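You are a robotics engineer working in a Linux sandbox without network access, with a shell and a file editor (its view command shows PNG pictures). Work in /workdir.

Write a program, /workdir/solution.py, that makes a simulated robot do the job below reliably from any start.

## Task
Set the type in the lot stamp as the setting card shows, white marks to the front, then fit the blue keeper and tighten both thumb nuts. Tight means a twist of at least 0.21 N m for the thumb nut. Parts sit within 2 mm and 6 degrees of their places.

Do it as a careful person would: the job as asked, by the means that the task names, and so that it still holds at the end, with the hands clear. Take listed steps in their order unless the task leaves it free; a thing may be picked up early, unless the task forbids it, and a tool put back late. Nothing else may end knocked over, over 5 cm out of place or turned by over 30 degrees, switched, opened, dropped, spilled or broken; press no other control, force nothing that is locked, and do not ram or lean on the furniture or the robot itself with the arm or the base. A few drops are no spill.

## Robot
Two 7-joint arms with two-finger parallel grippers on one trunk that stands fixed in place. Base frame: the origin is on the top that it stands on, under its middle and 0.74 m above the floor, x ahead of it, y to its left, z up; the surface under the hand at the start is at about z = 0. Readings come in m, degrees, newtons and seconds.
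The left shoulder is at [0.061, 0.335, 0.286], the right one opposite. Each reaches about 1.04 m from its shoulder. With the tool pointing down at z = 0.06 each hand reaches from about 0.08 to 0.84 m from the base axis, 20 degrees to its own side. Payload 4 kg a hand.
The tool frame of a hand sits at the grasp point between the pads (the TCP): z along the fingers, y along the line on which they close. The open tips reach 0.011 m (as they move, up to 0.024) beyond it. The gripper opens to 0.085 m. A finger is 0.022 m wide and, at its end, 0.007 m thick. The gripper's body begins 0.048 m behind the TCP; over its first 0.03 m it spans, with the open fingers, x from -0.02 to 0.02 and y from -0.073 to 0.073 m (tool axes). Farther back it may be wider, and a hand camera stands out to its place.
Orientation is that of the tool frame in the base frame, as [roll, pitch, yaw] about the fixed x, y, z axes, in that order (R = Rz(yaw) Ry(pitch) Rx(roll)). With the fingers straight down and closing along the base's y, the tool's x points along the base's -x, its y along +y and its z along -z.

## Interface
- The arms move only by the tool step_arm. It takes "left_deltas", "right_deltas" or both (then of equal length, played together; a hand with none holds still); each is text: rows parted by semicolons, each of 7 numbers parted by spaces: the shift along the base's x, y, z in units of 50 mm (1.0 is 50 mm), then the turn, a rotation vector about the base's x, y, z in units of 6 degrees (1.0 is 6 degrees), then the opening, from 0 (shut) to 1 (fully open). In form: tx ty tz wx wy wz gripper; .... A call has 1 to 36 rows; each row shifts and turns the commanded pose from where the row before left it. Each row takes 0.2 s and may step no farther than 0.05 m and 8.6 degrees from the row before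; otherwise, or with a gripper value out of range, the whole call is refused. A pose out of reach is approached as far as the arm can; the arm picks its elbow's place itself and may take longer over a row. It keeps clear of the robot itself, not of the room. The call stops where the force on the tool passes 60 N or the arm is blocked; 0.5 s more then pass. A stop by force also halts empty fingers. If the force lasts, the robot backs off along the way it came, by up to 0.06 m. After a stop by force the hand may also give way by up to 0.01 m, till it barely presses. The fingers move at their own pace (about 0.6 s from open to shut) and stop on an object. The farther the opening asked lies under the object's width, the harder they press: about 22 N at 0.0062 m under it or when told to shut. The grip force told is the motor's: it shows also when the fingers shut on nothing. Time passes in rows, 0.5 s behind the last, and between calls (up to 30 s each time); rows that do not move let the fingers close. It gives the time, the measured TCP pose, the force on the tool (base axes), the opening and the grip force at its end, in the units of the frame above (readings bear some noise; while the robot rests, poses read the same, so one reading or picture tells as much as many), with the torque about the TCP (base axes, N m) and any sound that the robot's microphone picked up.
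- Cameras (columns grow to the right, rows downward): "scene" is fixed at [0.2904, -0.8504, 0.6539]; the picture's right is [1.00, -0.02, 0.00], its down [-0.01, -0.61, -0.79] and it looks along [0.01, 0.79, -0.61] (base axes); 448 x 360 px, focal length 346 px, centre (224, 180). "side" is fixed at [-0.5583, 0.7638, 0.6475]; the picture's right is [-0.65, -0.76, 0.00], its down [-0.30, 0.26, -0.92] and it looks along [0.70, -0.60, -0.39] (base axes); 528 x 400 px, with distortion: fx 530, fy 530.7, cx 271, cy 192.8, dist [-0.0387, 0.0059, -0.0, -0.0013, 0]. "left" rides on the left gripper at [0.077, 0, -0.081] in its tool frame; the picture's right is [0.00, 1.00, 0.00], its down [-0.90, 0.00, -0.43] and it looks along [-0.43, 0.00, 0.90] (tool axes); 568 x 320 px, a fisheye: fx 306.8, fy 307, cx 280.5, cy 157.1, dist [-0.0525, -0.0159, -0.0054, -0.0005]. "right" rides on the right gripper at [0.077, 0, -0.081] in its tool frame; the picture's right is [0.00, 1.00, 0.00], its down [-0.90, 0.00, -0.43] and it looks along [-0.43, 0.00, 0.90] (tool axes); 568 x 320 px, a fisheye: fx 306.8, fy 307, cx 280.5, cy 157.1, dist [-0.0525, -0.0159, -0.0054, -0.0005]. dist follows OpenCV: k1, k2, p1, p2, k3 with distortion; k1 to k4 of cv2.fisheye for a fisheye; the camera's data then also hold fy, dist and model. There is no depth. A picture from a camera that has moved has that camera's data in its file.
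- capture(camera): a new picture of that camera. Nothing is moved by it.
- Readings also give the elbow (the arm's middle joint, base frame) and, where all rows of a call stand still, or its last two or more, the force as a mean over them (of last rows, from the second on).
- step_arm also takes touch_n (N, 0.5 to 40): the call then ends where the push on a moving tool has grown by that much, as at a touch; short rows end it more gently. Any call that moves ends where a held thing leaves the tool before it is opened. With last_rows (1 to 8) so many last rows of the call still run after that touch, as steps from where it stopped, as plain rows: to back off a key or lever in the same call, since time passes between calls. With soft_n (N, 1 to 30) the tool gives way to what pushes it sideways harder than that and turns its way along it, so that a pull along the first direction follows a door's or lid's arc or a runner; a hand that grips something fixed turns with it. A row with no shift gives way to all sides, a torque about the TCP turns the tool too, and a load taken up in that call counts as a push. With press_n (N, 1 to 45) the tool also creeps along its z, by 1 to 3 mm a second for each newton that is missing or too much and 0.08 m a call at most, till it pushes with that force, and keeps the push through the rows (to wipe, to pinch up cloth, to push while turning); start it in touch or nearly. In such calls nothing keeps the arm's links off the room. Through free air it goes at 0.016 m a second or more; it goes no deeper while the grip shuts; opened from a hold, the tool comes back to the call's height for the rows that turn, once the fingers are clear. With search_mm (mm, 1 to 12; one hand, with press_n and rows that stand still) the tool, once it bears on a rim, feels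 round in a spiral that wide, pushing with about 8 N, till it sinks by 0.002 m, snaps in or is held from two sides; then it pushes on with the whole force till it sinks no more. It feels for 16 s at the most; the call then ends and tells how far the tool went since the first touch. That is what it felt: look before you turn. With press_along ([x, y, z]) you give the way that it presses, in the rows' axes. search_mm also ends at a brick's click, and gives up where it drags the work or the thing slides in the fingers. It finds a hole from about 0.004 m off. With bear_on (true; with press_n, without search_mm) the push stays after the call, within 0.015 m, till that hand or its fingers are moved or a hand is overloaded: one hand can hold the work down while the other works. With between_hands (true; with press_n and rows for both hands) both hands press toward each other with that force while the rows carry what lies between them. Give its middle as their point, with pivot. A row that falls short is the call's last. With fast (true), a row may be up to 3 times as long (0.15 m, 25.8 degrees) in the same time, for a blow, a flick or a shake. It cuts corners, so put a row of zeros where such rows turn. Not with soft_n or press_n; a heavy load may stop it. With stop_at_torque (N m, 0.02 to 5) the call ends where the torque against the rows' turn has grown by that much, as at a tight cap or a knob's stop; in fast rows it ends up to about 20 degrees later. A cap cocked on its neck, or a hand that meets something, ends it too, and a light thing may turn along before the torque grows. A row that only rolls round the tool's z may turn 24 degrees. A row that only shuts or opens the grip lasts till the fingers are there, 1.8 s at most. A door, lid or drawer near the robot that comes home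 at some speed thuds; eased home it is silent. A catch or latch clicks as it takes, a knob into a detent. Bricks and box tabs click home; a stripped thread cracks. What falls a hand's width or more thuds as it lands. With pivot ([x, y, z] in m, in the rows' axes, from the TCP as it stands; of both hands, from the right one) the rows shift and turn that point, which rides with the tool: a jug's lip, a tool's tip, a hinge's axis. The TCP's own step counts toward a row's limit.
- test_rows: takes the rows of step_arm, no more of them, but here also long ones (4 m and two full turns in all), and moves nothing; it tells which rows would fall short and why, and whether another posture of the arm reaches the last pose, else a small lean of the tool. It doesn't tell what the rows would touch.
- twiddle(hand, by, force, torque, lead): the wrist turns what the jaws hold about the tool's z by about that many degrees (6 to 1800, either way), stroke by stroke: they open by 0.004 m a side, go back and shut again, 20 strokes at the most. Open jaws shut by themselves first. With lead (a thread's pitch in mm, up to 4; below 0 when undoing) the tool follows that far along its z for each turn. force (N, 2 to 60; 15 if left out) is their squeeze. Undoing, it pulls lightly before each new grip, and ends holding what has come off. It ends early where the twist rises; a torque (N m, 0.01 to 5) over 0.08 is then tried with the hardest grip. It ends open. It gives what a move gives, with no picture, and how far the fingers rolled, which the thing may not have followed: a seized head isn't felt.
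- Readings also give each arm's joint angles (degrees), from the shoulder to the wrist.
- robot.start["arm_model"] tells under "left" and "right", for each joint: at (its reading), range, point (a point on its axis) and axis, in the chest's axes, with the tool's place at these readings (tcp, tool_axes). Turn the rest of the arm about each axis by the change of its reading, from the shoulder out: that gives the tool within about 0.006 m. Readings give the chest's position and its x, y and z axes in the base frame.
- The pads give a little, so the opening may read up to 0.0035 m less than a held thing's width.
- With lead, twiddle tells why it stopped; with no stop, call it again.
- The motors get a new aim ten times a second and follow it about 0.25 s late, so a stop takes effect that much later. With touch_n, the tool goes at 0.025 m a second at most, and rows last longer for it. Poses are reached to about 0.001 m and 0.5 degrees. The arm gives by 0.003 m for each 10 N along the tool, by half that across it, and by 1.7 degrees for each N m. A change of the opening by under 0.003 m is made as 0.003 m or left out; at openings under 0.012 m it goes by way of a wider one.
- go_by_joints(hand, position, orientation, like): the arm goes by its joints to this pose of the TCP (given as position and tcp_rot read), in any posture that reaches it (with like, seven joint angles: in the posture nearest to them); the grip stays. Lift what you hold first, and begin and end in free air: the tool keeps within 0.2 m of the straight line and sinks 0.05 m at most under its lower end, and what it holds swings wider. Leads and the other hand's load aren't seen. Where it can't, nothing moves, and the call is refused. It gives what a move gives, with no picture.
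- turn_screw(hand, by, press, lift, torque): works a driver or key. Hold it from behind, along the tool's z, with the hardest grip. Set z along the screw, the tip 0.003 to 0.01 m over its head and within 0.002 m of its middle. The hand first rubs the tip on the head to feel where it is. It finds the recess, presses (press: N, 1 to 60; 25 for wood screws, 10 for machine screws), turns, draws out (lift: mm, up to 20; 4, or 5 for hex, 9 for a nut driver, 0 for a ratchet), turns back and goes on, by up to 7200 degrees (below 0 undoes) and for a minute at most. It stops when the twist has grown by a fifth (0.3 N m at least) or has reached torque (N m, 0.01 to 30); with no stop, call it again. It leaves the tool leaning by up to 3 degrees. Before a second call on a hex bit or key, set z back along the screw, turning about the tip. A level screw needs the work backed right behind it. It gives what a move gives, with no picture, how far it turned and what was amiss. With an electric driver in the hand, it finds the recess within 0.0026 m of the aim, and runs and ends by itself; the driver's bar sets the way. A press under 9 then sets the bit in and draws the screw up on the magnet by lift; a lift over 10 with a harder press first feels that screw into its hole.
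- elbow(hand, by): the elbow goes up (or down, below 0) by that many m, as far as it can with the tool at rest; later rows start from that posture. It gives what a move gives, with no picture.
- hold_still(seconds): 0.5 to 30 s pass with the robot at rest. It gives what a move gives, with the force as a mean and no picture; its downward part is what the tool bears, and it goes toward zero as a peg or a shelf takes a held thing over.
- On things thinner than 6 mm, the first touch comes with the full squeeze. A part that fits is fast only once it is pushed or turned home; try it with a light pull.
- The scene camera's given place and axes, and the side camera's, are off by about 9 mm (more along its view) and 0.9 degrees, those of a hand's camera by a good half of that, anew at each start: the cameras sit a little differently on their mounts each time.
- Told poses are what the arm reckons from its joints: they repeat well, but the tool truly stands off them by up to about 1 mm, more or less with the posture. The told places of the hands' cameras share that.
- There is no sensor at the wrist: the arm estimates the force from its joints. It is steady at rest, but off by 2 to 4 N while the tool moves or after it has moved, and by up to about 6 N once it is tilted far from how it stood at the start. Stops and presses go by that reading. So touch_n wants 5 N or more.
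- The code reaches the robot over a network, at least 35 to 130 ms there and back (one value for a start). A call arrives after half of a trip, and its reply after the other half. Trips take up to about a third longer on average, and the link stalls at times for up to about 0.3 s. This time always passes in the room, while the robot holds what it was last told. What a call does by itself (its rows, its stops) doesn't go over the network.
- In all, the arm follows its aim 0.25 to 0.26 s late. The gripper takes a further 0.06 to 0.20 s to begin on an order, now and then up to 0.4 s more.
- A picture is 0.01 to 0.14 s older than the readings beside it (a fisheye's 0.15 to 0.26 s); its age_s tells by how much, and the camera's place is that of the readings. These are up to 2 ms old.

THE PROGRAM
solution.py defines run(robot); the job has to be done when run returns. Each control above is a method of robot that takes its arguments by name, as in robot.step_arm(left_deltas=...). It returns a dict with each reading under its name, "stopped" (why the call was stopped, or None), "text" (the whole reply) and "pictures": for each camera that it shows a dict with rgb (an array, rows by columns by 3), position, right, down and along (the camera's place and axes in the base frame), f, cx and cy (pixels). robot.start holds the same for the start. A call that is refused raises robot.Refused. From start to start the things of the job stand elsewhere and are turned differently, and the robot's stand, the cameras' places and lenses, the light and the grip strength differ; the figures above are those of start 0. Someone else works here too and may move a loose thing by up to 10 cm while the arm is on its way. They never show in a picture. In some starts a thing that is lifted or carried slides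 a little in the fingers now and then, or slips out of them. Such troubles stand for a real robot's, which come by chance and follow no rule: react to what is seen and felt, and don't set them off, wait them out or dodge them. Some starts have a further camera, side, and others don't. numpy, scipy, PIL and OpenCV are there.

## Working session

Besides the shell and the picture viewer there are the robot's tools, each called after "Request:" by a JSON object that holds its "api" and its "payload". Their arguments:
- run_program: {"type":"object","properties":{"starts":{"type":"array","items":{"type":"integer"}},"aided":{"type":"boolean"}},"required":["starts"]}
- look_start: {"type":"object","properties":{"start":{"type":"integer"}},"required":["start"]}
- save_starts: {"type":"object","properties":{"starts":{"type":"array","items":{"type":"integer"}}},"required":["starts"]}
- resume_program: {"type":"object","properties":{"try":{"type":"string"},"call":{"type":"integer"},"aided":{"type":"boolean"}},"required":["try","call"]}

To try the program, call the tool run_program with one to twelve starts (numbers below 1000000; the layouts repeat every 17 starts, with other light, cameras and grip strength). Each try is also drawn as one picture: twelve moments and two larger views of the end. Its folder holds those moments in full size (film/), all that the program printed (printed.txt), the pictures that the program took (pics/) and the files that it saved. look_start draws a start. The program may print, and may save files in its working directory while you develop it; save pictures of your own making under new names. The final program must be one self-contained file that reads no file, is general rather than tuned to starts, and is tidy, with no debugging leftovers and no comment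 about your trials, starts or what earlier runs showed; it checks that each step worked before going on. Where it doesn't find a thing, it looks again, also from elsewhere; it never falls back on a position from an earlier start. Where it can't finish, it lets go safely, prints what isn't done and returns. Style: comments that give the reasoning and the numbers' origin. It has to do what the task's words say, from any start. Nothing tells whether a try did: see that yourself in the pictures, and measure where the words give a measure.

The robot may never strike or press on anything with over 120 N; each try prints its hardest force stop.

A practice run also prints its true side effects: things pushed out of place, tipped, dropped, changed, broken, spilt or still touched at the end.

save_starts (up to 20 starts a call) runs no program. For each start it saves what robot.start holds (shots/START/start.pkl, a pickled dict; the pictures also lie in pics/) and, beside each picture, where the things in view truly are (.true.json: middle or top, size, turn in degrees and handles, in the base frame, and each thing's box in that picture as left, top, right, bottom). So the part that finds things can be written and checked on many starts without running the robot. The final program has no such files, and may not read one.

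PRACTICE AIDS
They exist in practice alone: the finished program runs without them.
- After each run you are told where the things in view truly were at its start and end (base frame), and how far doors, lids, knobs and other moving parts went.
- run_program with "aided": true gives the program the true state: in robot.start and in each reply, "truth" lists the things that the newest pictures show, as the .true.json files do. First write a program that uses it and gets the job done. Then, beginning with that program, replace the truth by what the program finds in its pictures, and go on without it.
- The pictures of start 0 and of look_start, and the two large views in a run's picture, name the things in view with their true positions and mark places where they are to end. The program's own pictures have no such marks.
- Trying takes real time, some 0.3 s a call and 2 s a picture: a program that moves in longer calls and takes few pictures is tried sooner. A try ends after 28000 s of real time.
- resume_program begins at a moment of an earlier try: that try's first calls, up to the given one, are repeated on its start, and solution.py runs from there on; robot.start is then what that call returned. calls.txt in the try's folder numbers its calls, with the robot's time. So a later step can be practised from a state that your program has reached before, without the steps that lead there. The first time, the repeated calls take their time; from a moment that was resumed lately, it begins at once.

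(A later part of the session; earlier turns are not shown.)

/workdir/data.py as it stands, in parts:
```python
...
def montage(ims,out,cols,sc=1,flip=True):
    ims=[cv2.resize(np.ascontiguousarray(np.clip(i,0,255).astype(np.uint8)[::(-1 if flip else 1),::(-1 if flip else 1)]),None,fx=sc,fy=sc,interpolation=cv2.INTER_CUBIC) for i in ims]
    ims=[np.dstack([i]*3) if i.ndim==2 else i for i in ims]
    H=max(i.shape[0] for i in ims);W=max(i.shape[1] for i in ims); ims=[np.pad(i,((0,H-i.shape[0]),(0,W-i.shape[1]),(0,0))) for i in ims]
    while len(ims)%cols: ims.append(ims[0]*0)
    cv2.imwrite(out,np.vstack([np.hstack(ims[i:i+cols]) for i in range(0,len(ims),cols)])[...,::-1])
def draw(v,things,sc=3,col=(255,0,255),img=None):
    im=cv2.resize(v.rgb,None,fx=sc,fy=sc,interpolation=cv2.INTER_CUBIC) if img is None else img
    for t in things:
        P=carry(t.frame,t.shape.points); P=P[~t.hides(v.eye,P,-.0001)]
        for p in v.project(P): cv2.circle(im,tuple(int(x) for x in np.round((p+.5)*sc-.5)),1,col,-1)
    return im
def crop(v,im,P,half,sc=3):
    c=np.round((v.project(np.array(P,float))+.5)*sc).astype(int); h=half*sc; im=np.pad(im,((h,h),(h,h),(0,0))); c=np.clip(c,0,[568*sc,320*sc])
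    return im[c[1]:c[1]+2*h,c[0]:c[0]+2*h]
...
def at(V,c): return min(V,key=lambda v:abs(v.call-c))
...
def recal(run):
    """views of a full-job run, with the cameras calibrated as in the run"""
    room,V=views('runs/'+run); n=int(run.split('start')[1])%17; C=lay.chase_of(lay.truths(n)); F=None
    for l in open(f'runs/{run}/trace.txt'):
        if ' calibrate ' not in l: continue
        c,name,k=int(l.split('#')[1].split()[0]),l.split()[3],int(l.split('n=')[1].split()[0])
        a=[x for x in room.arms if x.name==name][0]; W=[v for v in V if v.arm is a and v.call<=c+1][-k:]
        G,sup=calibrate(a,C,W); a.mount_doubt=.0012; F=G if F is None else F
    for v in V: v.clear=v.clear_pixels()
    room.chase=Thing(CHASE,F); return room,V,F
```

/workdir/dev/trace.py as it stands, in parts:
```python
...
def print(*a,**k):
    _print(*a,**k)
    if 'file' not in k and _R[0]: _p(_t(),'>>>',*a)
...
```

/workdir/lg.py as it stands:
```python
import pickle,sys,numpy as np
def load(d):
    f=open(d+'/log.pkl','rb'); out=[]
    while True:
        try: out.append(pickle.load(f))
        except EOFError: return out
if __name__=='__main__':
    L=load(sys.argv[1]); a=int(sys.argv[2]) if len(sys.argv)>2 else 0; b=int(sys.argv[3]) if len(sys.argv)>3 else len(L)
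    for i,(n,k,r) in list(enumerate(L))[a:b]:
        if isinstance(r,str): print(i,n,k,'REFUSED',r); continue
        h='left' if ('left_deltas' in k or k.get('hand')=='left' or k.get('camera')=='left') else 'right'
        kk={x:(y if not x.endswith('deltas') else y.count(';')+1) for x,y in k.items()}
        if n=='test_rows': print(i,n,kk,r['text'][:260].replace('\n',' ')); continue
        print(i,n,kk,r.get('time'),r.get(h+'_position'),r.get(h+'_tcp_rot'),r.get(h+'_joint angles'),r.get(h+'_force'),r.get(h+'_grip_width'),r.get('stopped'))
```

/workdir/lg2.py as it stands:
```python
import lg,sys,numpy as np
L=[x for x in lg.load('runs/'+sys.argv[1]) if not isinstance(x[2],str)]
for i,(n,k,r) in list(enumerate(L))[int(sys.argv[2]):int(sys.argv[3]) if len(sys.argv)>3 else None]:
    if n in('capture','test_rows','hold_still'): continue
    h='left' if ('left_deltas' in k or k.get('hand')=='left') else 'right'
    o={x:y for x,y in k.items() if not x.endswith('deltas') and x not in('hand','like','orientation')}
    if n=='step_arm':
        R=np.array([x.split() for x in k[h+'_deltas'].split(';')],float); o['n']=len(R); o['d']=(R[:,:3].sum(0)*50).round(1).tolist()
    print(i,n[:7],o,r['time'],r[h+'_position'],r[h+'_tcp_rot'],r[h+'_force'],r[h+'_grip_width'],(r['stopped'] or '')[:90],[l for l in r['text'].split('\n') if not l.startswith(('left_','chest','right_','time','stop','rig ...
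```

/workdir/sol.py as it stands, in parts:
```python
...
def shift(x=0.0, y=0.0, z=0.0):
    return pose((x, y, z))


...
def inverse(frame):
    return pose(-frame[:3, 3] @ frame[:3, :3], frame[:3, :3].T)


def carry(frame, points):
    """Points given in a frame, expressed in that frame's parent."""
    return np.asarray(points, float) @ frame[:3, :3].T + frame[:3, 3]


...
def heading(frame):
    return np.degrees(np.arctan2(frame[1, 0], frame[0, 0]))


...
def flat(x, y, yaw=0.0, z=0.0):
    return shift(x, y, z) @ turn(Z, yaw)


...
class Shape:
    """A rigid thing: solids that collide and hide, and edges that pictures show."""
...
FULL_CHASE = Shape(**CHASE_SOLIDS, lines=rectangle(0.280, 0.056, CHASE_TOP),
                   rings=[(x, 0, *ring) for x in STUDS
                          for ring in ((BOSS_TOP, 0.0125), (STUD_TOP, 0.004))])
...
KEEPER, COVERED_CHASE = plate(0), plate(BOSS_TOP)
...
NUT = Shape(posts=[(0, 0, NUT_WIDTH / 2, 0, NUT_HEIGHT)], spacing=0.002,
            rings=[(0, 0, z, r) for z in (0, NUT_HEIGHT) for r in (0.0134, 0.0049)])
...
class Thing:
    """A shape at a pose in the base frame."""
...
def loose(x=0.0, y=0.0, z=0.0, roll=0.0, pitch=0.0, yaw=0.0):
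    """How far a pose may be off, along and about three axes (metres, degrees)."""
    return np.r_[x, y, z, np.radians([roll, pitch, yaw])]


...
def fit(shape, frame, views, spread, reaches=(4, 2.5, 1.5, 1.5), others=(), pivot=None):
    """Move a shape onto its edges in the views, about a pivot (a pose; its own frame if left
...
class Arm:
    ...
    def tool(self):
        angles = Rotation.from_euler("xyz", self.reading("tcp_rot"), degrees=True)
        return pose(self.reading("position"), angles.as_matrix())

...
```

```bash
cd /workdir; for s in 10 3; do echo == $s; sed -n '/check_row/,$p' runs/035_start$s/trace.txt | cut -c1-170 | sed 's/the twist at the wrist rose to the torque asked for/STOP/; s/np.float64//'; done
```

```text
== 10
1488.6 #783 check_row 
1488.6 #783 check_row 0.13 0.13 0.13 0.13 0.14 0.14 0.14 0.13 0.13 0.13
1492.5 #787 locate_chase sup 0.88 0.89 0.89 0.88 (386.1, 138.0, -135.11)
1492.5 #787 next_move == the keeper keeper left 10/10 
1500.3 #791 confirm True (-92.7 -258.9 0.0|143.9 0.0) sup 0.90 like 1.00 0.72 0.74 0.98
1504.8 #795 confirm True (-93.0 -258.7 0.0|143.9 0.0) sup 0.79 like 0.97
1509.7 #798 lift hold (0.7 -0.0 -25.0|-0.0 -9.9 0.0) w 43.9
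1517.2 #802 sight_load (1.3 -0.4 100.8|0.4 0.7) hold (1.6 0.0 -25.0|0.0 -9.5 0.1) sup 0.79 like 0.95
1517.2 #802 sight_seat sup  chase (386.1, 138.0, -135.11)
1519.9 #805 sight_load (0.4 -0.0 70.6|0.0 0.5) hold (1.8 0.1 -25.0|0.0 -9.4 0.2) sup 0.83 like 0.93
1519.9 #805 sight_seat sup  chase (386.1, 138.0, -135.11)
1528.4 #807 wiggle 0.0014 (1.7 -0.4 46.0|0.3 0.1)
1529.7 #808 insert (1.7 -0.4 46.0|0.3 0.2) F [-4.3, -1.3, -0.3]
1533.8 #812 confirm True (-0.2 -0.2 46.0|0.1 0.0) sup 0.93 like 0.99
1533.8 #812 next_move == the left thumb nut thumb nut left 2/0 
1543.8 #816 confirm True (234.8 -137.0 -1.5|-130.3 2.5) sup 0.98 like 0.98
1548.5 #820 confirm True (234.8 -136.7 -1.5|-132.4 2.5) sup 0.89 like 1.00
1553.2 #823 lift hold (0.3 -0.0 -31.6|0.1 0.1 90.0) w 27.6
1559.8 #827 sight_load (-122.4 -0.4 93.9|89.8 0.2) hold (-0.1 -0.1 -31.6|-0.1 -0.1 90.0) sup 0.81 like 1.00
1559.8 #827 find_stud [ 1.6 -1.2  0. ]
1559.8 #827 sight_seat sup  chase (384.1, 137.7, -135.11)
1562.3 #830 sight_load (-121.3 -0.2 70.5|89.8 0.4) hold (-0.1 -0.1 -31.6|-0.2 -0.2 90.0) sup 0.84 like 1.00
1570.8 #832 wiggle 0.0014 (-122.2 0.6 64.2|89.9 0.4)
1573.6 #836 sight_load (-122.1 -0.3 70.9|90.4 0.6) hold (-0.1 -0.1 -31.6|-0.4 -0.4 90.0) sup 0.81 like 1.00
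1582.0 #838 wiggle 0.0028 (-124.3 0.0 59.7|89.9 0.4)
1583.4 #839 insert (-124.3 0.1 59.4|90.0 0.5) F [2.5, 2.1, -0.7]
1644.2 #840 call left twiddle (900, 0.15, 820.0, [0.4723, 0.2247, 0.0865]) 
1645.4 #842 sight_nut True (-122.0 0.0 56.4|-0.0 0.0) sup 0.32 0.14 0.25 0.26 like 1.00
1718.0 #844 call left twiddle (900, 0.15, 890.0, [0.4726, 0.2248, 0.0828]) 
1719.2 #846 sight_nut False (-122.0 0.0 56.4|-0.0 0.0) sup 0.16 0.28 0.23 0.18 like 
1719.2 #846 tighten TROUBLE the nut is not on its stud
1719.2 #846 >>> Trying again for the left thumb nut: the nut is not on its stud.
1720.9 #847 free_hand 
1724.4 #851 locate_chase sup 0.92 0.94 0.94 0.94 (386.0, 140.7, -135.14)
1731.1 #855 confirm True (-121.5 1.0 50.6|-0.0 0.0) sup 0.98 like 1.00
1731.1 #855 recover 
1731.1 #855 next_move == the left thumb nut thumb nut left 0/0 
1734.3 #859 confirm True (-122.5 1.2 50.6|-0.0 0.0) sup 0.98 like 1.00
1738.2 #863 confirm True (-122.9 1.2 50.6|-0.0 0.0) sup 0.58 like 1.00
1758.5 #864 call left twiddle (240.0, 0.15, 240.0, [0.4725, 0.2248, 0.082]) 
1759.7 #866 sight_nut False (-122.9 1.2 50.6|-0.0 0.0) sup 0.19 0.21 0.18 0.14 like 
1759.7 #866 tighten TROUBLE the nut is not on its stud
1759.7 #866 >>> Trying again for the left thumb nut: the nut is not on its stud.
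1761.5 #867 free_hand 
1766.1 #871 locate_chase sup 0.92 0.93 0.93 0.92 (386.1, 140.2, -135.14)
1773.0 #875 confirm True (-121.5 0.6 50.8|0.0 0.0) sup 0.95 like 1.00
1773.0 #875 recover 
1773.0 #875 next_move == the left thumb nut thumb nut left 0/0 
1776.6 #879 confirm True (-122.4 0.6 50.8|0.0 0.0) sup 1.00 like 1.00
1780.4 #883 confirm True (-122.9 0.6 50.8|-0.0 0.0) sup 0.72 like 1.00
1808.1 #884 call left twiddle (240.0, 0.15, 202.0, [0.4722, 0.2252, 0.0822]) STOP
1809.3 #886 sight_nut True (-122.9 0.6 51.1|-0.0 0.0) sup 0.23 0.18 0.16 0.11 like 1.00
1822.2 #888 call left twiddle (60, 0.35, 2.0, [0.4722, 0.2251, 0.0818]) STOP
1823.4 #890 sight_nut True (-122.9 0.6 51.1|-0.0 0.0) sup 0.21 0.23 0.23 0.16 like 1.00
1836.3 #892 call left twiddle (60, 0.35, 1.0, [0.4721, 0.225, 0.0825]) STOP
1837.4 #894 sight_nut True (-122.9 0.6 51.5|-0.0 0.0) sup 0.19 0.18 0.19 0.16 like 1.00
1839.8 #896 tighten 
1839.8 #896 next_move == the right thumb nut thumb nut left 2/0 
1844.1 #900 confirm True (169.7 -75.5 -1.5|41.7 2.2) sup 1.00 like 0.97
1848.5 #904 confirm True (169.7 -75.2 -1.5|41.8 2.2) sup 0.98 like 1.00
1853.2 #907 lift hold (0.1 -0.0 -31.4|0.0 0.1 -0.0) w 28.1
1857.1 #911 sight_load (122.2 0.6 93.8|-0.1 0.3) hold (0.4 0.0 -31.4|0.0 0.2 -0.0) sup 0.98 like 1.00
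1857.1 #911 find_stud [2.5 1.8 0. ]
1857.1 #911 sight_seat sup  chase (385.6, 137.2, -135.14)
1859.5 #914 sight_load (122.0 -0.1 70.4|0.0 0.4) hold (0.3 0.0 -31.4|-0.0 0.4 0.0) sup 1.00 like 1.00
1861.6 #915 insert (121.0 -0.1 60.3|0.0 0.2) F [0.2, 2.4, 6.0]
1923.5 #916 call left twiddle (900, 0.15, 860.0, [0.2998, 0.0521, 0.0877]) 
1924.7 #918 sight_nut True (122.0 0.0 54.9|0.0 0.0) sup 0.21 0.16 0.25 0.19 like 1.00
1970.1 #920 call left twiddle ((496.81375479491476), 0.15, 497.0, [0.3003, 0.0521, 0.0841]) 
1971.3 #922 sight_nut True (122.0 0.0 53.7|0.0 0.0) sup 0.14 0.18 0.23 0.14 like 1.00
2001.5 #924 call left twiddle (240.0, 0.15, 240.0, [0.3, 0.0518, 0.0837]) 
2002.6 #926 sight_nut True (122.0 0.0 56.6|0.0 0.0) sup 0.58 0.33 0.19 0.28 like 1.00
2057.8 #928 call left twiddle (900, 0.15, 558.0, [0.2997, 0.0519, 0.0851]) STOP
2058.9 #930 sight_nut True (122.0 0.0 54.4|0.0 0.0) sup 0.16 0.05 0.21 0.16 like 0.99
2075.5 #932 call left twiddle (60, 0.35, 60.0, [0.3001, 0.0523, 0.0864]) 
2076.6 #934 sight_nut True (122.0 0.0 54.4|0.0 0.0) sup 0.26 0.23 0.23 0.42 like 1.00
2089.4 #936 call left twiddle (60, 0.35, 1.0, [0.2994, 0.0521, 0.0856]) STOP
2090.6 #938 sight_nut True (122.0 0.0 54.2|0.0 0.0) sup 0.30 0.28 0.28 0.25 like 1.00
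2103.0 #940 call left twiddle (60, 0.35, 0.0, [0.2997, 0.0523, 0.0854]) STOP
2104.2 #942 sight_nut True (122.0 0.0 54.4|0.0 0.0) sup 0.32 0.23 0.26 0.19 like 0.99
2106.5 #944 tighten 
2106.5 #944 >>> The stamp is set, the keeper is on and both nuts are tight.
2107.3 #945 free_hand 
2109.3 #947 free_hand 
== 3
 746.5 #508 check_row 
 746.5 #508 check_row 0.12 0.13 0.10 0.12 0.13 0.13 0.13 0.13 0.13 0.12
 750.1 #512 locate_chase sup 0.83 0.83 0.84 0.83 (374.0, -30.4, -89.98)
 750.1 #512 next_move == the keeper keeper right 0/0 
 755.5 #516 confirm False (-32.0 -190.1 0.0|-157.1 0.0) sup 0.17 like 0.86 1.00 0.73 0.78
 755.5 #516 reach_round TROUBLE the keeper is not in its place
 755.5 #516 >>> Trying again for the keeper: the keeper is not in its place.
 756.4 #517 free_hand 
 761.3 #521 locate_chase sup 0.83 0.83 0.83 0.83 (374.2, -30.4, -89.86)
 765.5 #525 confirm False (-32.4 -190.2 0.0|-157.2 0.0) sup 0.14 like 
 769.4 #529 look_down [-0.08 -0.22  0.  ]
 772.6 #533 look_down [ 0.02 -0.16  0.  ]
 772.6 #533 sightings n=2 0.70(-43 -142 30)
 796.3 #543 recognise KEEPER n=2 cov 3.03 sup 0.84 (-44.8 -141.9 0.0|-156.3 0.0)
 796.3 #543 relocate 
 796.3 #543 recover 
 805.0 #547 locate_chase sup 0.84 0.84 0.84 0.84 (373.8, -30.3, -89.93)
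 805.0 #547 next_move == the keeper keeper right 0/0 
 810.9 #551 confirm True (-44.8 -141.3 0.0|-156.4 0.0) sup 0.88 like 0.98
 815.4 #555 confirm True (-44.9 -141.1 0.0|-156.4 0.0) sup 0.84 like 0.95
 820.0 #558 lift hold (0.3 -0.0 -23.4|0.0 -0.2 0.0) w 43.9
 827.4 #562 sight_load (0.4 0.4 102.5|-0.1 0.2) hold (0.3 -0.0 -23.4|-0.0 -0.1 -0.0) sup 0.84 like 0.99
 827.4 #562 sight_seat sup  chase (373.8, -30.3, -89.93)
 830.0 #565 sight_load (-0.3 0.0 70.7|-0.2 0.2) hold (0.3 0.0 -23.4|-0.0 0.2 -0.1) sup 0.89 like 0.99
 830.0 #565 sight_seat sup  chase (373.8, -30.3, -89.93)
 834.2 #566 insert (-0.8 0.2 46.4|-0.1 0.3) F [-1.7, -1.1, -7.7]
 838.1 #570 confirm True (-0.1 0.4 46.0|-0.1 0.0) sup 1.00 like 1.00
 838.1 #570 next_move == the left thumb nut thumb nut right 0/0 
 849.8 #575 confirm True (241.6 -23.4 0.0|92.5 0.0) sup 0.96 like 1.00
 854.0 #579 confirm True (242.0 -23.4 0.0|91.9 0.0) sup 1.00 like 1.00
 858.5 #582 lift hold (-0.2 -0.0 -32.0|0.0 0.1 -0.0) w 27.9
 865.1 #586 sight_load (-123.2 0.3 93.4|0.2 0.3) hold (-1.3 -0.0 -32.0|0.0 0.1 -0.0) sup 0.40 0.04 0.47 0.48 like 1.00
 865.1 #586 find_stud [-0.5  1.   0. ]
 865.1 #586 sight_seat sup  chase (374.8, -29.8, -89.93)
 867.6 #589 sight_load (-121.8 0.2 70.2|0.3 0.4) hold (-1.3 -0.0 -32.0|-0.0 0.1 0.0) sup 1.00 like 1.00
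 869.9 #590 insert (-122.9 0.3 60.6|0.3 0.2) F [-0.4, 1.1, 2.5]
 930.4 #591 call right twiddle (900, 0.15, 780.0, [0.3753, 0.0923, 0.0921]) 
 931.5 #593 sight_nut True (-122.0 -0.0 59.2|0.0 0.0) sup 0.72 0.72 0.19 0.14 like 0.98
1003.7 #595 call right twiddle (900, 0.15, 900.0, [0.3755, 0.0926, 0.0871]) 
1004.9 #597 sight_nut True (-122.0 -0.0 55.8|0.0 0.0) sup 0.21 0.16 0.12 0.12 like 0.97
1057.6 #599 call right twiddle ((755.4662389632996), 0.15, 476.0, [0.3748, 0.0924, 0.0864]) STOP
1058.7 #601 sight_nut True (-122.0 -0.0 54.3|0.0 0.0) sup 0.16 0.12 0.16 0.16 like 1.00
1071.7 #603 call right twiddle (60, 0.35, 11.0, [0.3747, 0.0929, 0.0858]) STOP
1072.8 #605 sight_nut True (-122.0 -0.0 54.2|0.0 0.0) sup 0.16 0.11 0.14 0.14 like 1.00
1085.1 #607 call right twiddle (60, 0.35, 1.0, [0.3749, 0.0933, 0.0855]) STOP
1086.3 #609 sight_nut True (-122.0 -0.0 54.1|0.0 0.0) sup 0.14 0.12 0.11 0.14 like 1.00
1088.5 #611 tighten 
1088.5 #611 next_move == the right thumb nut thumb nut right 0/0 
1094.3 #615 confirm True (348.6 -37.6 0.0|86.9 0.0) sup 1.00 like 0.99
1098.5 #619 confirm True (349.1 -37.7 0.0|86.1 0.0) sup 1.00 like 0.96
1103.0 #622 lift hold (0.2 -0.0 -31.3|-0.0 0.0 -0.0) w 27.6
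1108.0 #626 sight_load (121.8 -0.1 94.3|0.2 0.1) hold (0.1 0.1 -31.3|-0.0 -0.2 0.0) sup 0.98 like 1.00
1108.0 #626 find_stud [0.  0.5 0. ]
1108.0 #626 sight_seat sup  chase (375.3, -29.8, -89.93)
1110.3 #629 sight_load (122.4 0.4 70.2|0.2 0.3) hold (0.1 0.1 -31.3|-0.0 -0.4 0.0) sup 1.00 like 1.00
1112.5 #630 insert (121.8 0.1 61.9|0.2 0.3) F [1.2, 1.0, -0.9]
1173.0 #631 call right twiddle (900, 0.15, 820.0, [0.3757, -0.1516, 0.091]) 
1174.2 #633 sight_nut True (122.0 0.0 58.8|0.0 0.0) sup 0.88 0.88 0.19 0.23 like 0.99
1246.7 #635 call right twiddle (900, 0.15, 900.0, [0.3755, -0.1519, 0.0878]) 
1247.8 #637 sight_nut True (122.0 0.0 55.6|0.0 0.0) sup 0.18 0.18 0.14 0.19 like 0.99
1299.2 #639 call right twiddle ((710.6925741873154), 0.15, 425.0, [0.3755, -0.1516, 0.0857]) STOP
1300.3 #641 sight_nut True (122.0 0.0 54.0|0.0 0.0) sup 0.14 0.12 0.14 0.21 like 1.00
1312.5 #643 call right twiddle (60, 0.35, 2.0, [0.3761, -0.1523, 0.0855]) STOP
1313.6 #645 sight_nut True (122.0 0.0 54.3|0.0 0.0) sup 0.16 0.16 0.14 0.16 like 1.00
1325.7 #647 call right twiddle (60, 0.35, 1.0, [0.3764, -0.1525, 0.0854]) STOP
1326.8 #649 sight_nut True (122.0 0.0 54.1|0.0 0.0) sup 0.12 0.12 0.21 0.18 like 1.00
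1329.1 #651 tighten 
1329.1 #651 >>> The stamp is set, the keeper is on and both nuts are tight.
1329.8 #652 free_hand 
1331.3 #654 free_hand 
```

View /workdir/runs/035_start10/film.png

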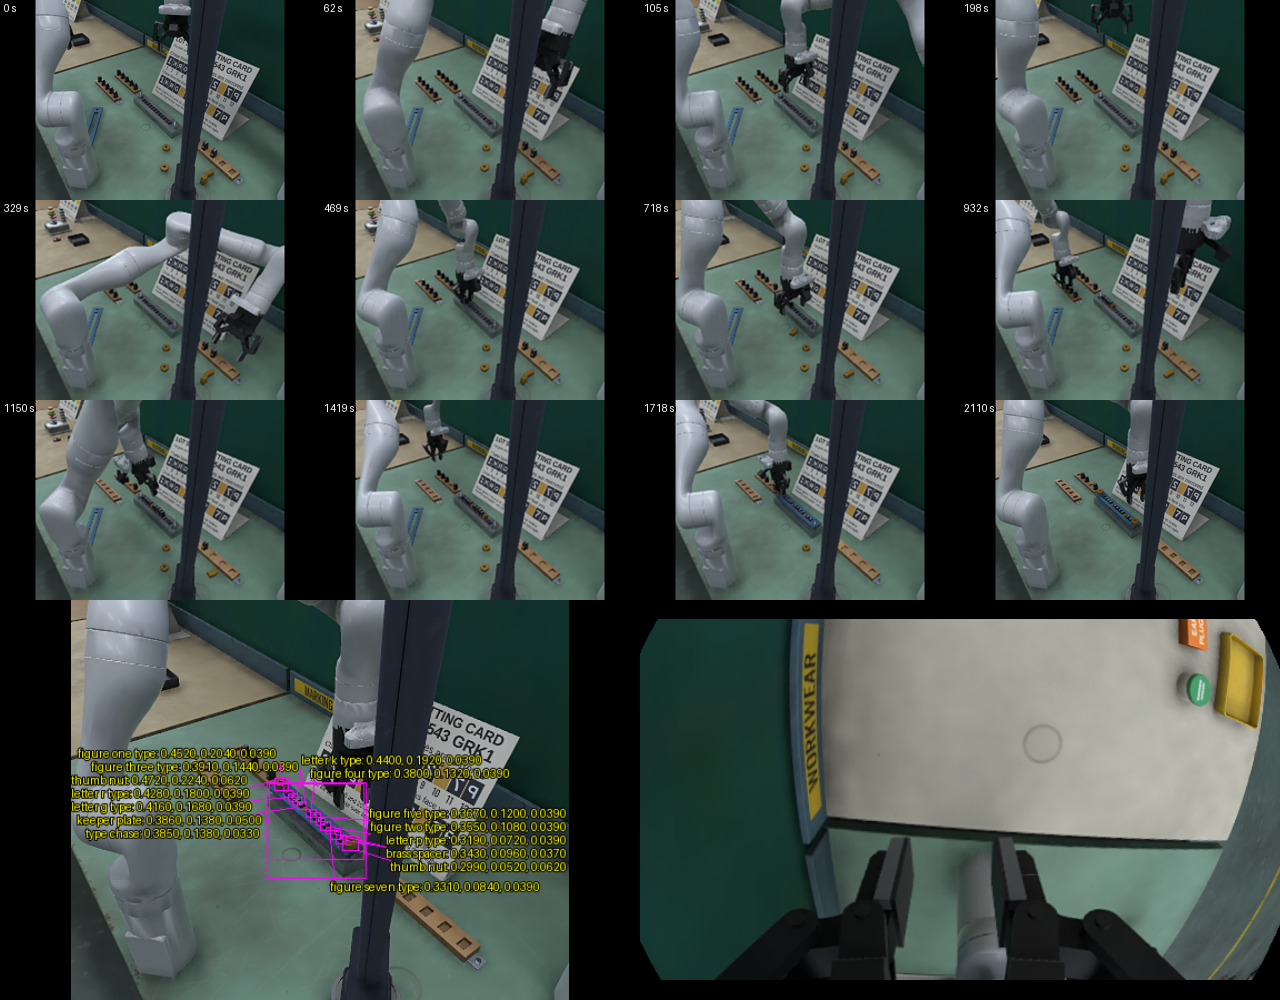

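```bash
cd /workdir && grep calibrate runs/035*/trace.txt; cat > t20.py <<'EOF'
from data import *
room,V,F=recal('035_start10'); C=flat(.3861,.138,-135.11); print(F[:3,3],heading(F))
ims=[]
for c,x in ((827,-.122),(911,.122)):
    v=at(V,c); s=Thing(Shape(posts=[(0,0,.004,.054,.066)],rings=[(0,0,.066,.004),(0,0,.054,.005)],spacing=.001),C@shift(x))
    ims.append(crop(v,draw(v,[s],4),s.middle,45,4))
for c,x in ((846,-.122),(855,-.122),(863,-.122),(886,-.122),(926,.122),(942,.122)):
    v=at(V,c); s=Thing(NUT,C@shift(x,0,.054)); k=Thing(COVERED_CHASE,C)
    ims.append(crop(v,draw(v,[s,k],4),s.middle,45,4))
montage(ims,'m.png',4,1)
EOF
python3 t20.py
```

```text
runs/035_start1/trace.txt:  91.5 #75 calibrate left n=4 sup 0.98 [-0.4  3.   0.5]
runs/035_start1/trace.txt: 117.7 #93 calibrate right n=8 sup 0.95 [ 1.5 -1.1  0.3]
runs/035_start10/trace.txt: 104.9 #53 calibrate right n=4 sup 0.95 [ 3.3  0.4 -3.9]
runs/035_start10/trace.txt: 163.3 #83 calibrate left n=8 sup 0.95 [ 1.   1.9 -6.9]
runs/035_start16/trace.txt:  96.0 #55 calibrate left n=4 sup 0.98 [4.1 2.5 4.6]
runs/035_start16/trace.txt: 122.7 #73 calibrate right n=8 sup 0.93 [0.2 1.9 5.7]
runs/035_start3/trace.txt:  67.9 #44 calibrate left n=4 sup 0.97 [ 5.2 -0.3  2.7]
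runs/035_start3/trace.txt:  96.8 #62 calibrate right n=8 sup 0.93 [-3.8  4.3 -4.9]
[ 3.85806336e-01  1.38579060e-01 -1.71256938e-06] -135.04923480507276
```

View /workdir/m.png

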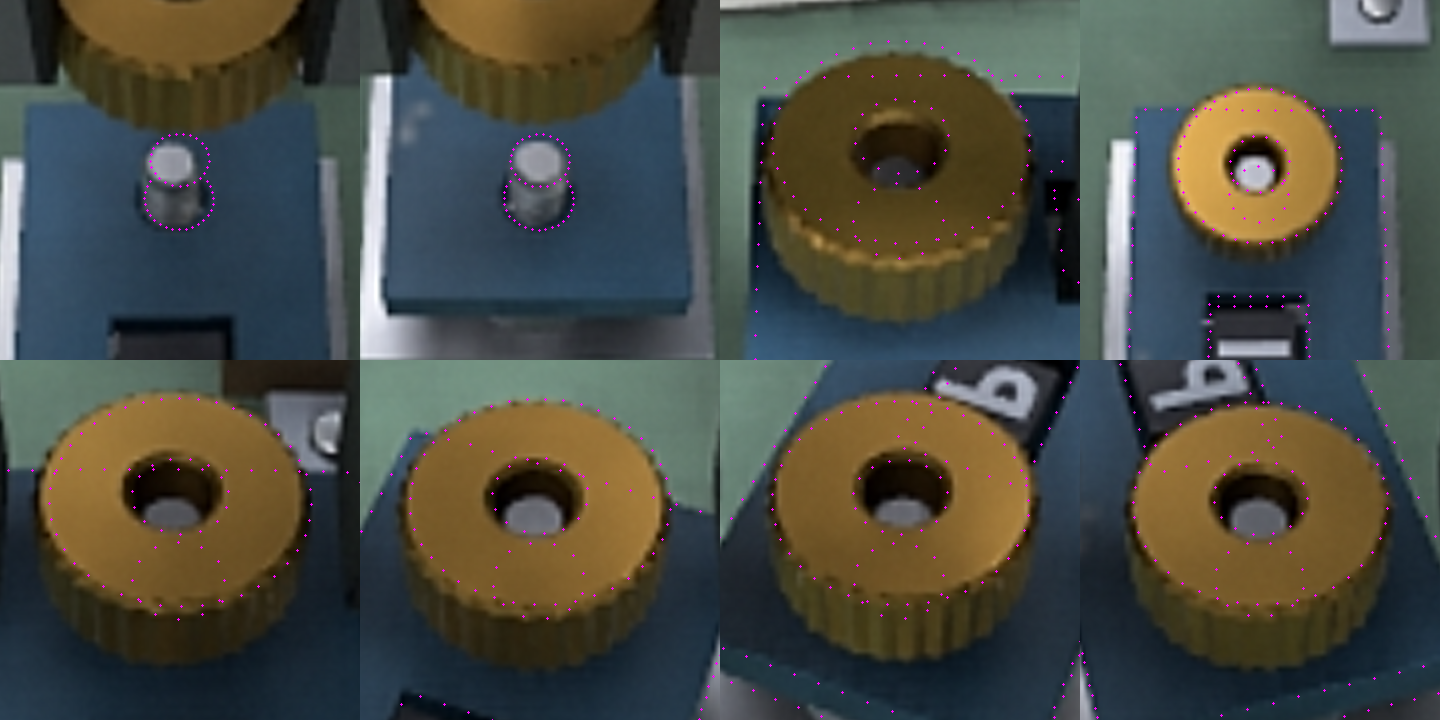

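```bash
cd /workdir && cat > t21.py <<'EOF'
from data import *
room,V,F=recal('035_start10'); C=flat(.3861,.138,-135.11)
ims=[]
for c,G,sh in ((787,C,FULL_CHASE),(851,C,COVERED_CHASE),(851,flat(.386,.1407,-135.14),COVERED_CHASE)):
    v=at(V,c); im=draw(v,[Thing(sh,G)],3); ims.append(crop(v,im,carry(C,(0,0,.05)),200,3)[450:750])
montage(ims,'m.png',1,1)
EOF
python3 t21.py; sed -n '840,856p' runs/035_start10/calls.txt | tr '\n' ';'; python3 lg2.py 035_start10 836 852
```

```text
840 1644.2 s twiddle;841 1645.4 s hold_still;842 1645.5 s capture;843 1646.3 s step_arm;844 1718.0 s twiddle;845 1719.2 s hold_still;846 1719.3 s capture;847 1720.9 s step_arm;848 1721.0 s test_rows;849 1723.2 s step_arm;850 1724.4 s hold_still;851 1724.5 s capture;852 1725.5 s test_rows;853 1730.0 s step_arm;854 1731.1 s hold_still;855 1731.2 s capture;856 1731.3 s test_rows;837 step_ar {'touch_n': 10.0, 'n': 8, 'd': [-0.1, -0.2, -13.4]} 1575.8 [0.4711, 0.2231, 0.0959] [179.8, 0.5, -135.2] [-0.7, -0.2, 1.0] 0.0273 stopped in row 8 (left hand): the force on the tool changed by as much as was asked; the c 
838 step_ar {'press_n': 8, 'press_along': [0, 0, -1], 'n': 28, 'd': [-0.0, -0.0, 0.0]} 1582.0 [0.4719, 0.2249, 0.0913] [179.9, 0.9, -135.2] [-0.4, 2.6, 7.7] 0.0273  
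839 step_ar {'touch_n': 10.0, 'n': 6, 'd': [0.0, 0.0, -12.0]} 1583.4 [0.4719, 0.2248, 0.091] [179.9, 1.0, -135.1] [2.5, 2.1, -0.7] 0.0273 stopped in row 4 (left hand): the force on the tool changed by as much as was asked; the c 
840 twiddle {'by': 900, 'lead': 1.25, 'torque': 0.15} 1644.2 [0.4723, 0.2247, 0.0865] [-179.8, 0.0, 124.3] [1.5, -0.6, -0.1] 0.0411  ['fingers rolled: 820.0', 'strokes: 6']
843 step_ar {'n': 1, 'd': [0.0, 0.0, 1.1]} 1646.3 [0.4722, 0.2246, 0.0873] [-179.8, 0.0, 124.3] [1.4, -0.6, -0.2] 0.0411  
844 twiddle {'by': 900, 'lead': 1.25, 'torque': 0.15} 1718.0 [0.4726, 0.2248, 0.0828] [-179.4, -0.2, 133.3] [-0.7, -0.9, 0.0] 0.0411  ['fingers rolled: 890.0', 'strokes: 6']
847 step_ar {'n': 5, 'd': [0.3, 0.3, 42.2]} 1720.9 [0.4729, 0.2255, 0.1251] [-179.4, -0.1, 133.4] [-0.2, 1.5, -0.8] 0.0411  
849 step_ar {'n': 8, 'd': [-118.0, -58.9, 46.9]} 1723.2 [0.355, 0.1668, 0.1717] [-179.8, 14.8, 135.0] [-0.3, -1.7, -0.6] 0.0853  
```

View /workdir/m.png

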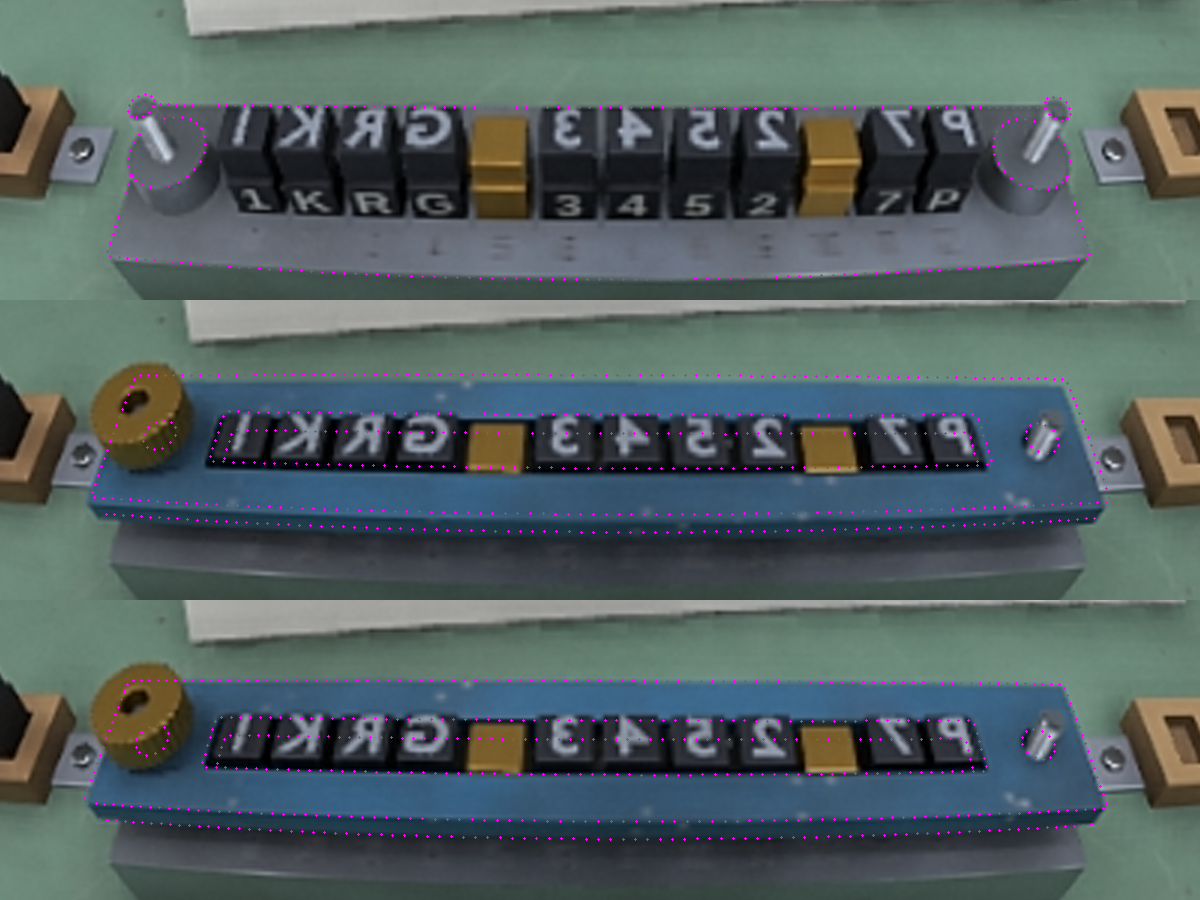

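```bash
cd /workdir && python3 - <<'EOF'
import lg,numpy as np
L=lg.load('runs/035_start10')
for c in (783,787,827,842,846,851,855,863,866,871,886,911,926):
    n,k,r=L[c-1]
    print(c,n,r['left_position'],r['left_tcp_rot'],r['left_joint angles'],r['left_force'])
    p=L[c][2]['pictures']['left']; print('     ',np.round(p['position'],4),np.round(p['along'],4),p.get('age_s'))
EOF
```

```text
783 hold_still [0.3568, 0.1664, 0.1707] [-179.9, 15.1, 135.0] [57.9, 7.6, 38.4, 131.9, -22.5, 30.2, -136.9] [0.0, -2.0, -0.5]
      [0.2894 0.2341 0.2292] [ 0.4604 -0.4594 -0.7596] 0.197
787 hold_still [0.3568, 0.1673, 0.1718] [-179.9, 15.1, 135.0] [57.9, 7.4, 38.5, 131.9, -22.1, 30.4, -137.1] [0.0, -2.0, -0.5]
      [0.2894 0.2349 0.2301] [ 0.4601 -0.46   -0.7594] 0.196
827 hold_still [0.4725, 0.2245, 0.1255] [180.0, -0.1, -135.3] [-24.3, 45.8, -63.2, 104.3, 46.8, 61.0, 78.1] [-1.3, -0.6, -0.7]
      [0.4179 0.1706 0.2069] [ 0.3049  0.3033 -0.9028] 0.199
842 hold_still [0.4723, 0.2247, 0.0864] [-179.8, 0.0, 124.3] [-23.9, 51.3, -63.3, 106.6, 54.3, 59.1, 172.7] [1.5, -0.6, -0.1]
      [0.4292 0.2883 0.1677] [ 0.2423 -0.3544 -0.9032] 0.193
846 hold_still [0.4726, 0.2248, 0.0828] [-179.4, -0.2, 133.3] [-22.8, 50.1, -60.3, 106.4, 52.0, 56.9, 165.9] [-0.8, -0.9, 0.1]
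      [0.4206 0.2815 0.1641] [ 0.2878 -0.3151 -0.9044] 0.204
851 hold_still [0.3551, 0.1667, 0.1716] [-179.8, 14.8, 135.0] [-37.7, 28.3, -81.9, 129.2, 44.8, 39.0, 151.9] [-0.3, -1.8, -0.6]
      [0.2877 0.2345 0.2306] [ 0.4569 -0.4568 -0.7633] 0.207
855 hold_still [0.48, 0.2332, 0.1712] [-180.0, 0.1, -135.1] [-17.6, 32.8, -45.9, 100.3, 27.2, 58.6, 96.7] [0.2, 0.2, 0.6]
      [0.4254 0.1791 0.2521] [ 0.3066  0.3075 -0.9008] 0.204
863 hold_still [0.4737, 0.2263, 0.0822] [-180.0, 0.2, -135.1] [-11.9, 40.1, -39.1, 107.2, 35.1, 45.3, 88.9] [0.8, -1.2, 1.3]
      [0.4192 0.1721 0.1633] [ 0.3068  0.3082 -0.9005] 0.205
866 hold_still [0.4725, 0.2248, 0.082] [-179.8, 0.0, 165.1] [-19.8, 46.3, -53.7, 107.0, 47.2, 52.1, 138.0] [-0.7, 0.1, 0.9]
      [0.3983 0.245  0.1631] [ 0.4158 -0.1116 -0.9026] 0.179
871 hold_still [0.3567, 0.1698, 0.1721] [179.9, 15.0, 134.8] [-38.4, 27.7, -81.5, 129.3, 44.2, 38.3, 153.4] [1.4, 0.1, -0.4]
      [0.2893 0.2373 0.2306] [ 0.4593 -0.458  -0.7611] 0.187
886 hold_still [0.4722, 0.2252, 0.0822] [179.8, -0.2, -115.1] [-8.3, 38.2, -32.9, 107.3, 29.0, 43.4, 74.4] [-1.0, -0.6, 0.1]
      [0.4401 0.156  0.1637] [ 0.178   0.3896 -0.9036] 0.184
911 hold_still [0.3001, 0.0539, 0.1252] [-179.8, 0.0, -135.2] [17.7, 29.4, -42.8, 116.0, 28.3, 45.0, 57.8] [-1.4, -1.0, -0.9]
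      [ 0.2454 -0.      0.2063] [ 0.3083  0.3037 -0.9015] 0.177
926 hold_still [0.3, 0.0518, 0.0837] [-179.9, -0.2, -112.3] [26.9, 31.8, -30.2, 118.7, 26.6, 36.0, 37.1] [-0.4, 1.0, -0.3]
      [ 0.2705 -0.0187  0.1652] [ 0.1644  0.3962 -0.9033] 0.191
```

```bash
cd /workdir && cat > t22.py <<'EOF'
from data import *
import sys
for run in sys.argv[1:]:
    room,V,F=recal(run); out=[]
    for l in open(f'runs/{run}/trace.txt'):
        if 'twiddle' in l:
            c=int(l.split('#')[1].split()[0]); v=at(V,c+2); a=l.replace('np.float64','').replace('(','').replace(')','').split('twiddle')[1].split(',')
            base=flat(*v.tool[:2,3])
            fr,s=max((fit(NUT,shift(z=z)@base,[v],loose(.0005,.0005,.003),(3,2,1.5)) for z in np.arange(.050,.066,.002)),key=lambda r:r[1])
            out.append('%s%s:z%.1f(%.1f,%.1f)%.2f'%(a[2].strip()[:-2],'!' if 'rose' in l else '',fr[2,3]*1000,*((inverse(v.tool)@fr)[:2,3]*1000),s))
        if ' tighten' in l: print(run,' '.join(out)); out=[]
EOF
python3 t22.py 035_start{1,3,10,16} 031_start{0,11}; grep -c wiggle runs/035*/trace.txt; grep -h "find_stud" runs/035*/trace.txt
```

```text
runs/035_start1/trace.txt:3
runs/035_start10/trace.txt:5
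runs/035_start16/trace.txt:0
runs/035_start3/trace.txt:0
1305.8 #776 find_stud [ 1.2 -0.   0. ]
1594.8 #827 find_stud [-1.3 -0.7  0. ]
1559.8 #827 find_stud [ 1.6 -1.2  0. ]
1857.1 #911 find_stud [2.5 1.8 0. ]
 856.2 #548 find_stud [ 1.7 -0.5  0. ]
1113.1 #594 find_stud [-1.7  0.   0. ]
 865.1 #586 find_stud [-0.5  1.   0. ]
1108.0 #626 find_stud [0.  0.5 0. ]bash:  6733 Killed                     python3 t22.py 035_start{1,3,10,16} 031_start{0,11}
```

```bash
cd /workdir && for r in 035_start{1,3,10,16} 031_start{0,11}; do python3 t22.py $r; done
```

```text
035_start1 900:z58.4(-0.4,0.1)0.95 890:z55.1(-0.6,0.1)0.95 365!:z53.1(-0.3,0.2)0.98 1!:z53.6(-0.5,0.2)0.95 60:z53.7(-0.0,0.2)0.84 60:z53.0(-0.3,0.3)0.98 1!:z52.8(-0.4,0.2)0.96
035_start1 890:z58.2(0.2,0.1)0.91 900:z55.4(0.2,0.0)0.91 373!:z54.1(-0.1,0.2)0.93 60:z53.8(0.1,0.1)0.93 11!:z53.7(-0.1,-0.1)0.86 60:z53.5(-0.1,0.3)0.93 22!:z53.2(-0.3,0.3)0.89
035_start3 780:z59.0(0.0,-0.1)0.81 900:z55.2(-0.2,-0.1)0.82 476!:z54.2(-0.1,0.2)0.88 11!:z53.5(-0.0,-0.1)0.96 1!:z53.2(0.1,0.1)0.93
035_start3 820:z58.7(0.1,-0.0)0.95 900:z55.5(0.4,-0.2)0.89 425!:z54.2(-0.3,-0.2)0.95 2!:z55.1(-0.2,-0.0)0.95 1!:z55.4(-0.3,-0.0)0.93
035_start10 820:z56.9(0.2,-0.3)0.95 890:z53.3(0.0,-0.2)0.95
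035_start10 240:z52.8(0.2,0.2)0.84
035_start10 202!:z52.4(0.0,-0.1)1.00 2!:z52.0(-0.1,-0.0)1.00 1!:z52.1(-0.0,-0.0)0.98
035_start10 860:z56.7(-0.1,-0.2)0.91 497:z54.7(0.1,-0.0)0.93 240:z55.2(-0.3,-0.0)0.96 558!:z53.6(-0.0,0.1)0.96 60:z52.7(0.1,-0.1)1.00 1!:z53.1(-0.3,-0.0)0.98 0!:z52.9(-0.2,-0.1)1.00
035_start16 890:z58.4(-0.1,-0.0)1.00 900:z54.7(0.1,-0.1)0.98 240:z54.7(0.0,-0.0)0.75 133!:z53.9(-0.5,-0.2)0.95 2!:z54.5(-0.4,-0.0)0.95 1!:z54.7(-0.5,0.0)0.89
035_start16 850:z58.6(0.1,-0.3)0.95 890:z55.6(0.4,-0.1)0.91 423!:z54.4(-0.0,-0.3)0.89 1!:z54.4(-0.4,-0.4)0.98 0!:z54.3(-0.3,-0.4)0.98
031_start0 890:z58.4(-0.2,0.2)0.98 900:z54.8(0.0,0.3)1.00 380:z53.5(-0.1,0.3)0.98 240:z55.2(-0.1,0.3)0.84 240:z53.7(-0.5,0.4)0.98 240:z52.8(-0.0,0.4)0.95 152!:z54.4(0.2,0.3)0.79 45:z54.0(0.3,0.3)0.86 45:z53.6(-0.1,0.3)0.95
031_start0 880:z58.6(0.1,1.0)0.91
031_start0 880:z54.7(-0.1,0.3)1.00 579!:z53.1(-0.1,0.5)0.98
031_start0 145!:z53.9(-0.2,0.4)0.95 45:z54.3(-0.1,0.2)0.81 45:z53.8(-0.7,0.2)0.96
031_start11 890:z57.2(0.3,-0.3)0.93 900:z54.9(-0.4,-0.2)0.93 278:z54.5(-0.2,0.0)0.72 98!:z53.5(-0.4,-0.1)0.93 1!:z53.7(-0.4,-0.1)0.96 1!:z53.9(-0.4,-0.2)1.00
031_start11 870:z58.2(0.1,-0.4)0.81 890:z54.9(-0.2,-0.7)0.81 419!:z54.3(-0.1,0.4)0.88 1!:z54.4(-0.1,-0.1)0.95 1!:z54.6(-0.2,-0.0)0.95
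```

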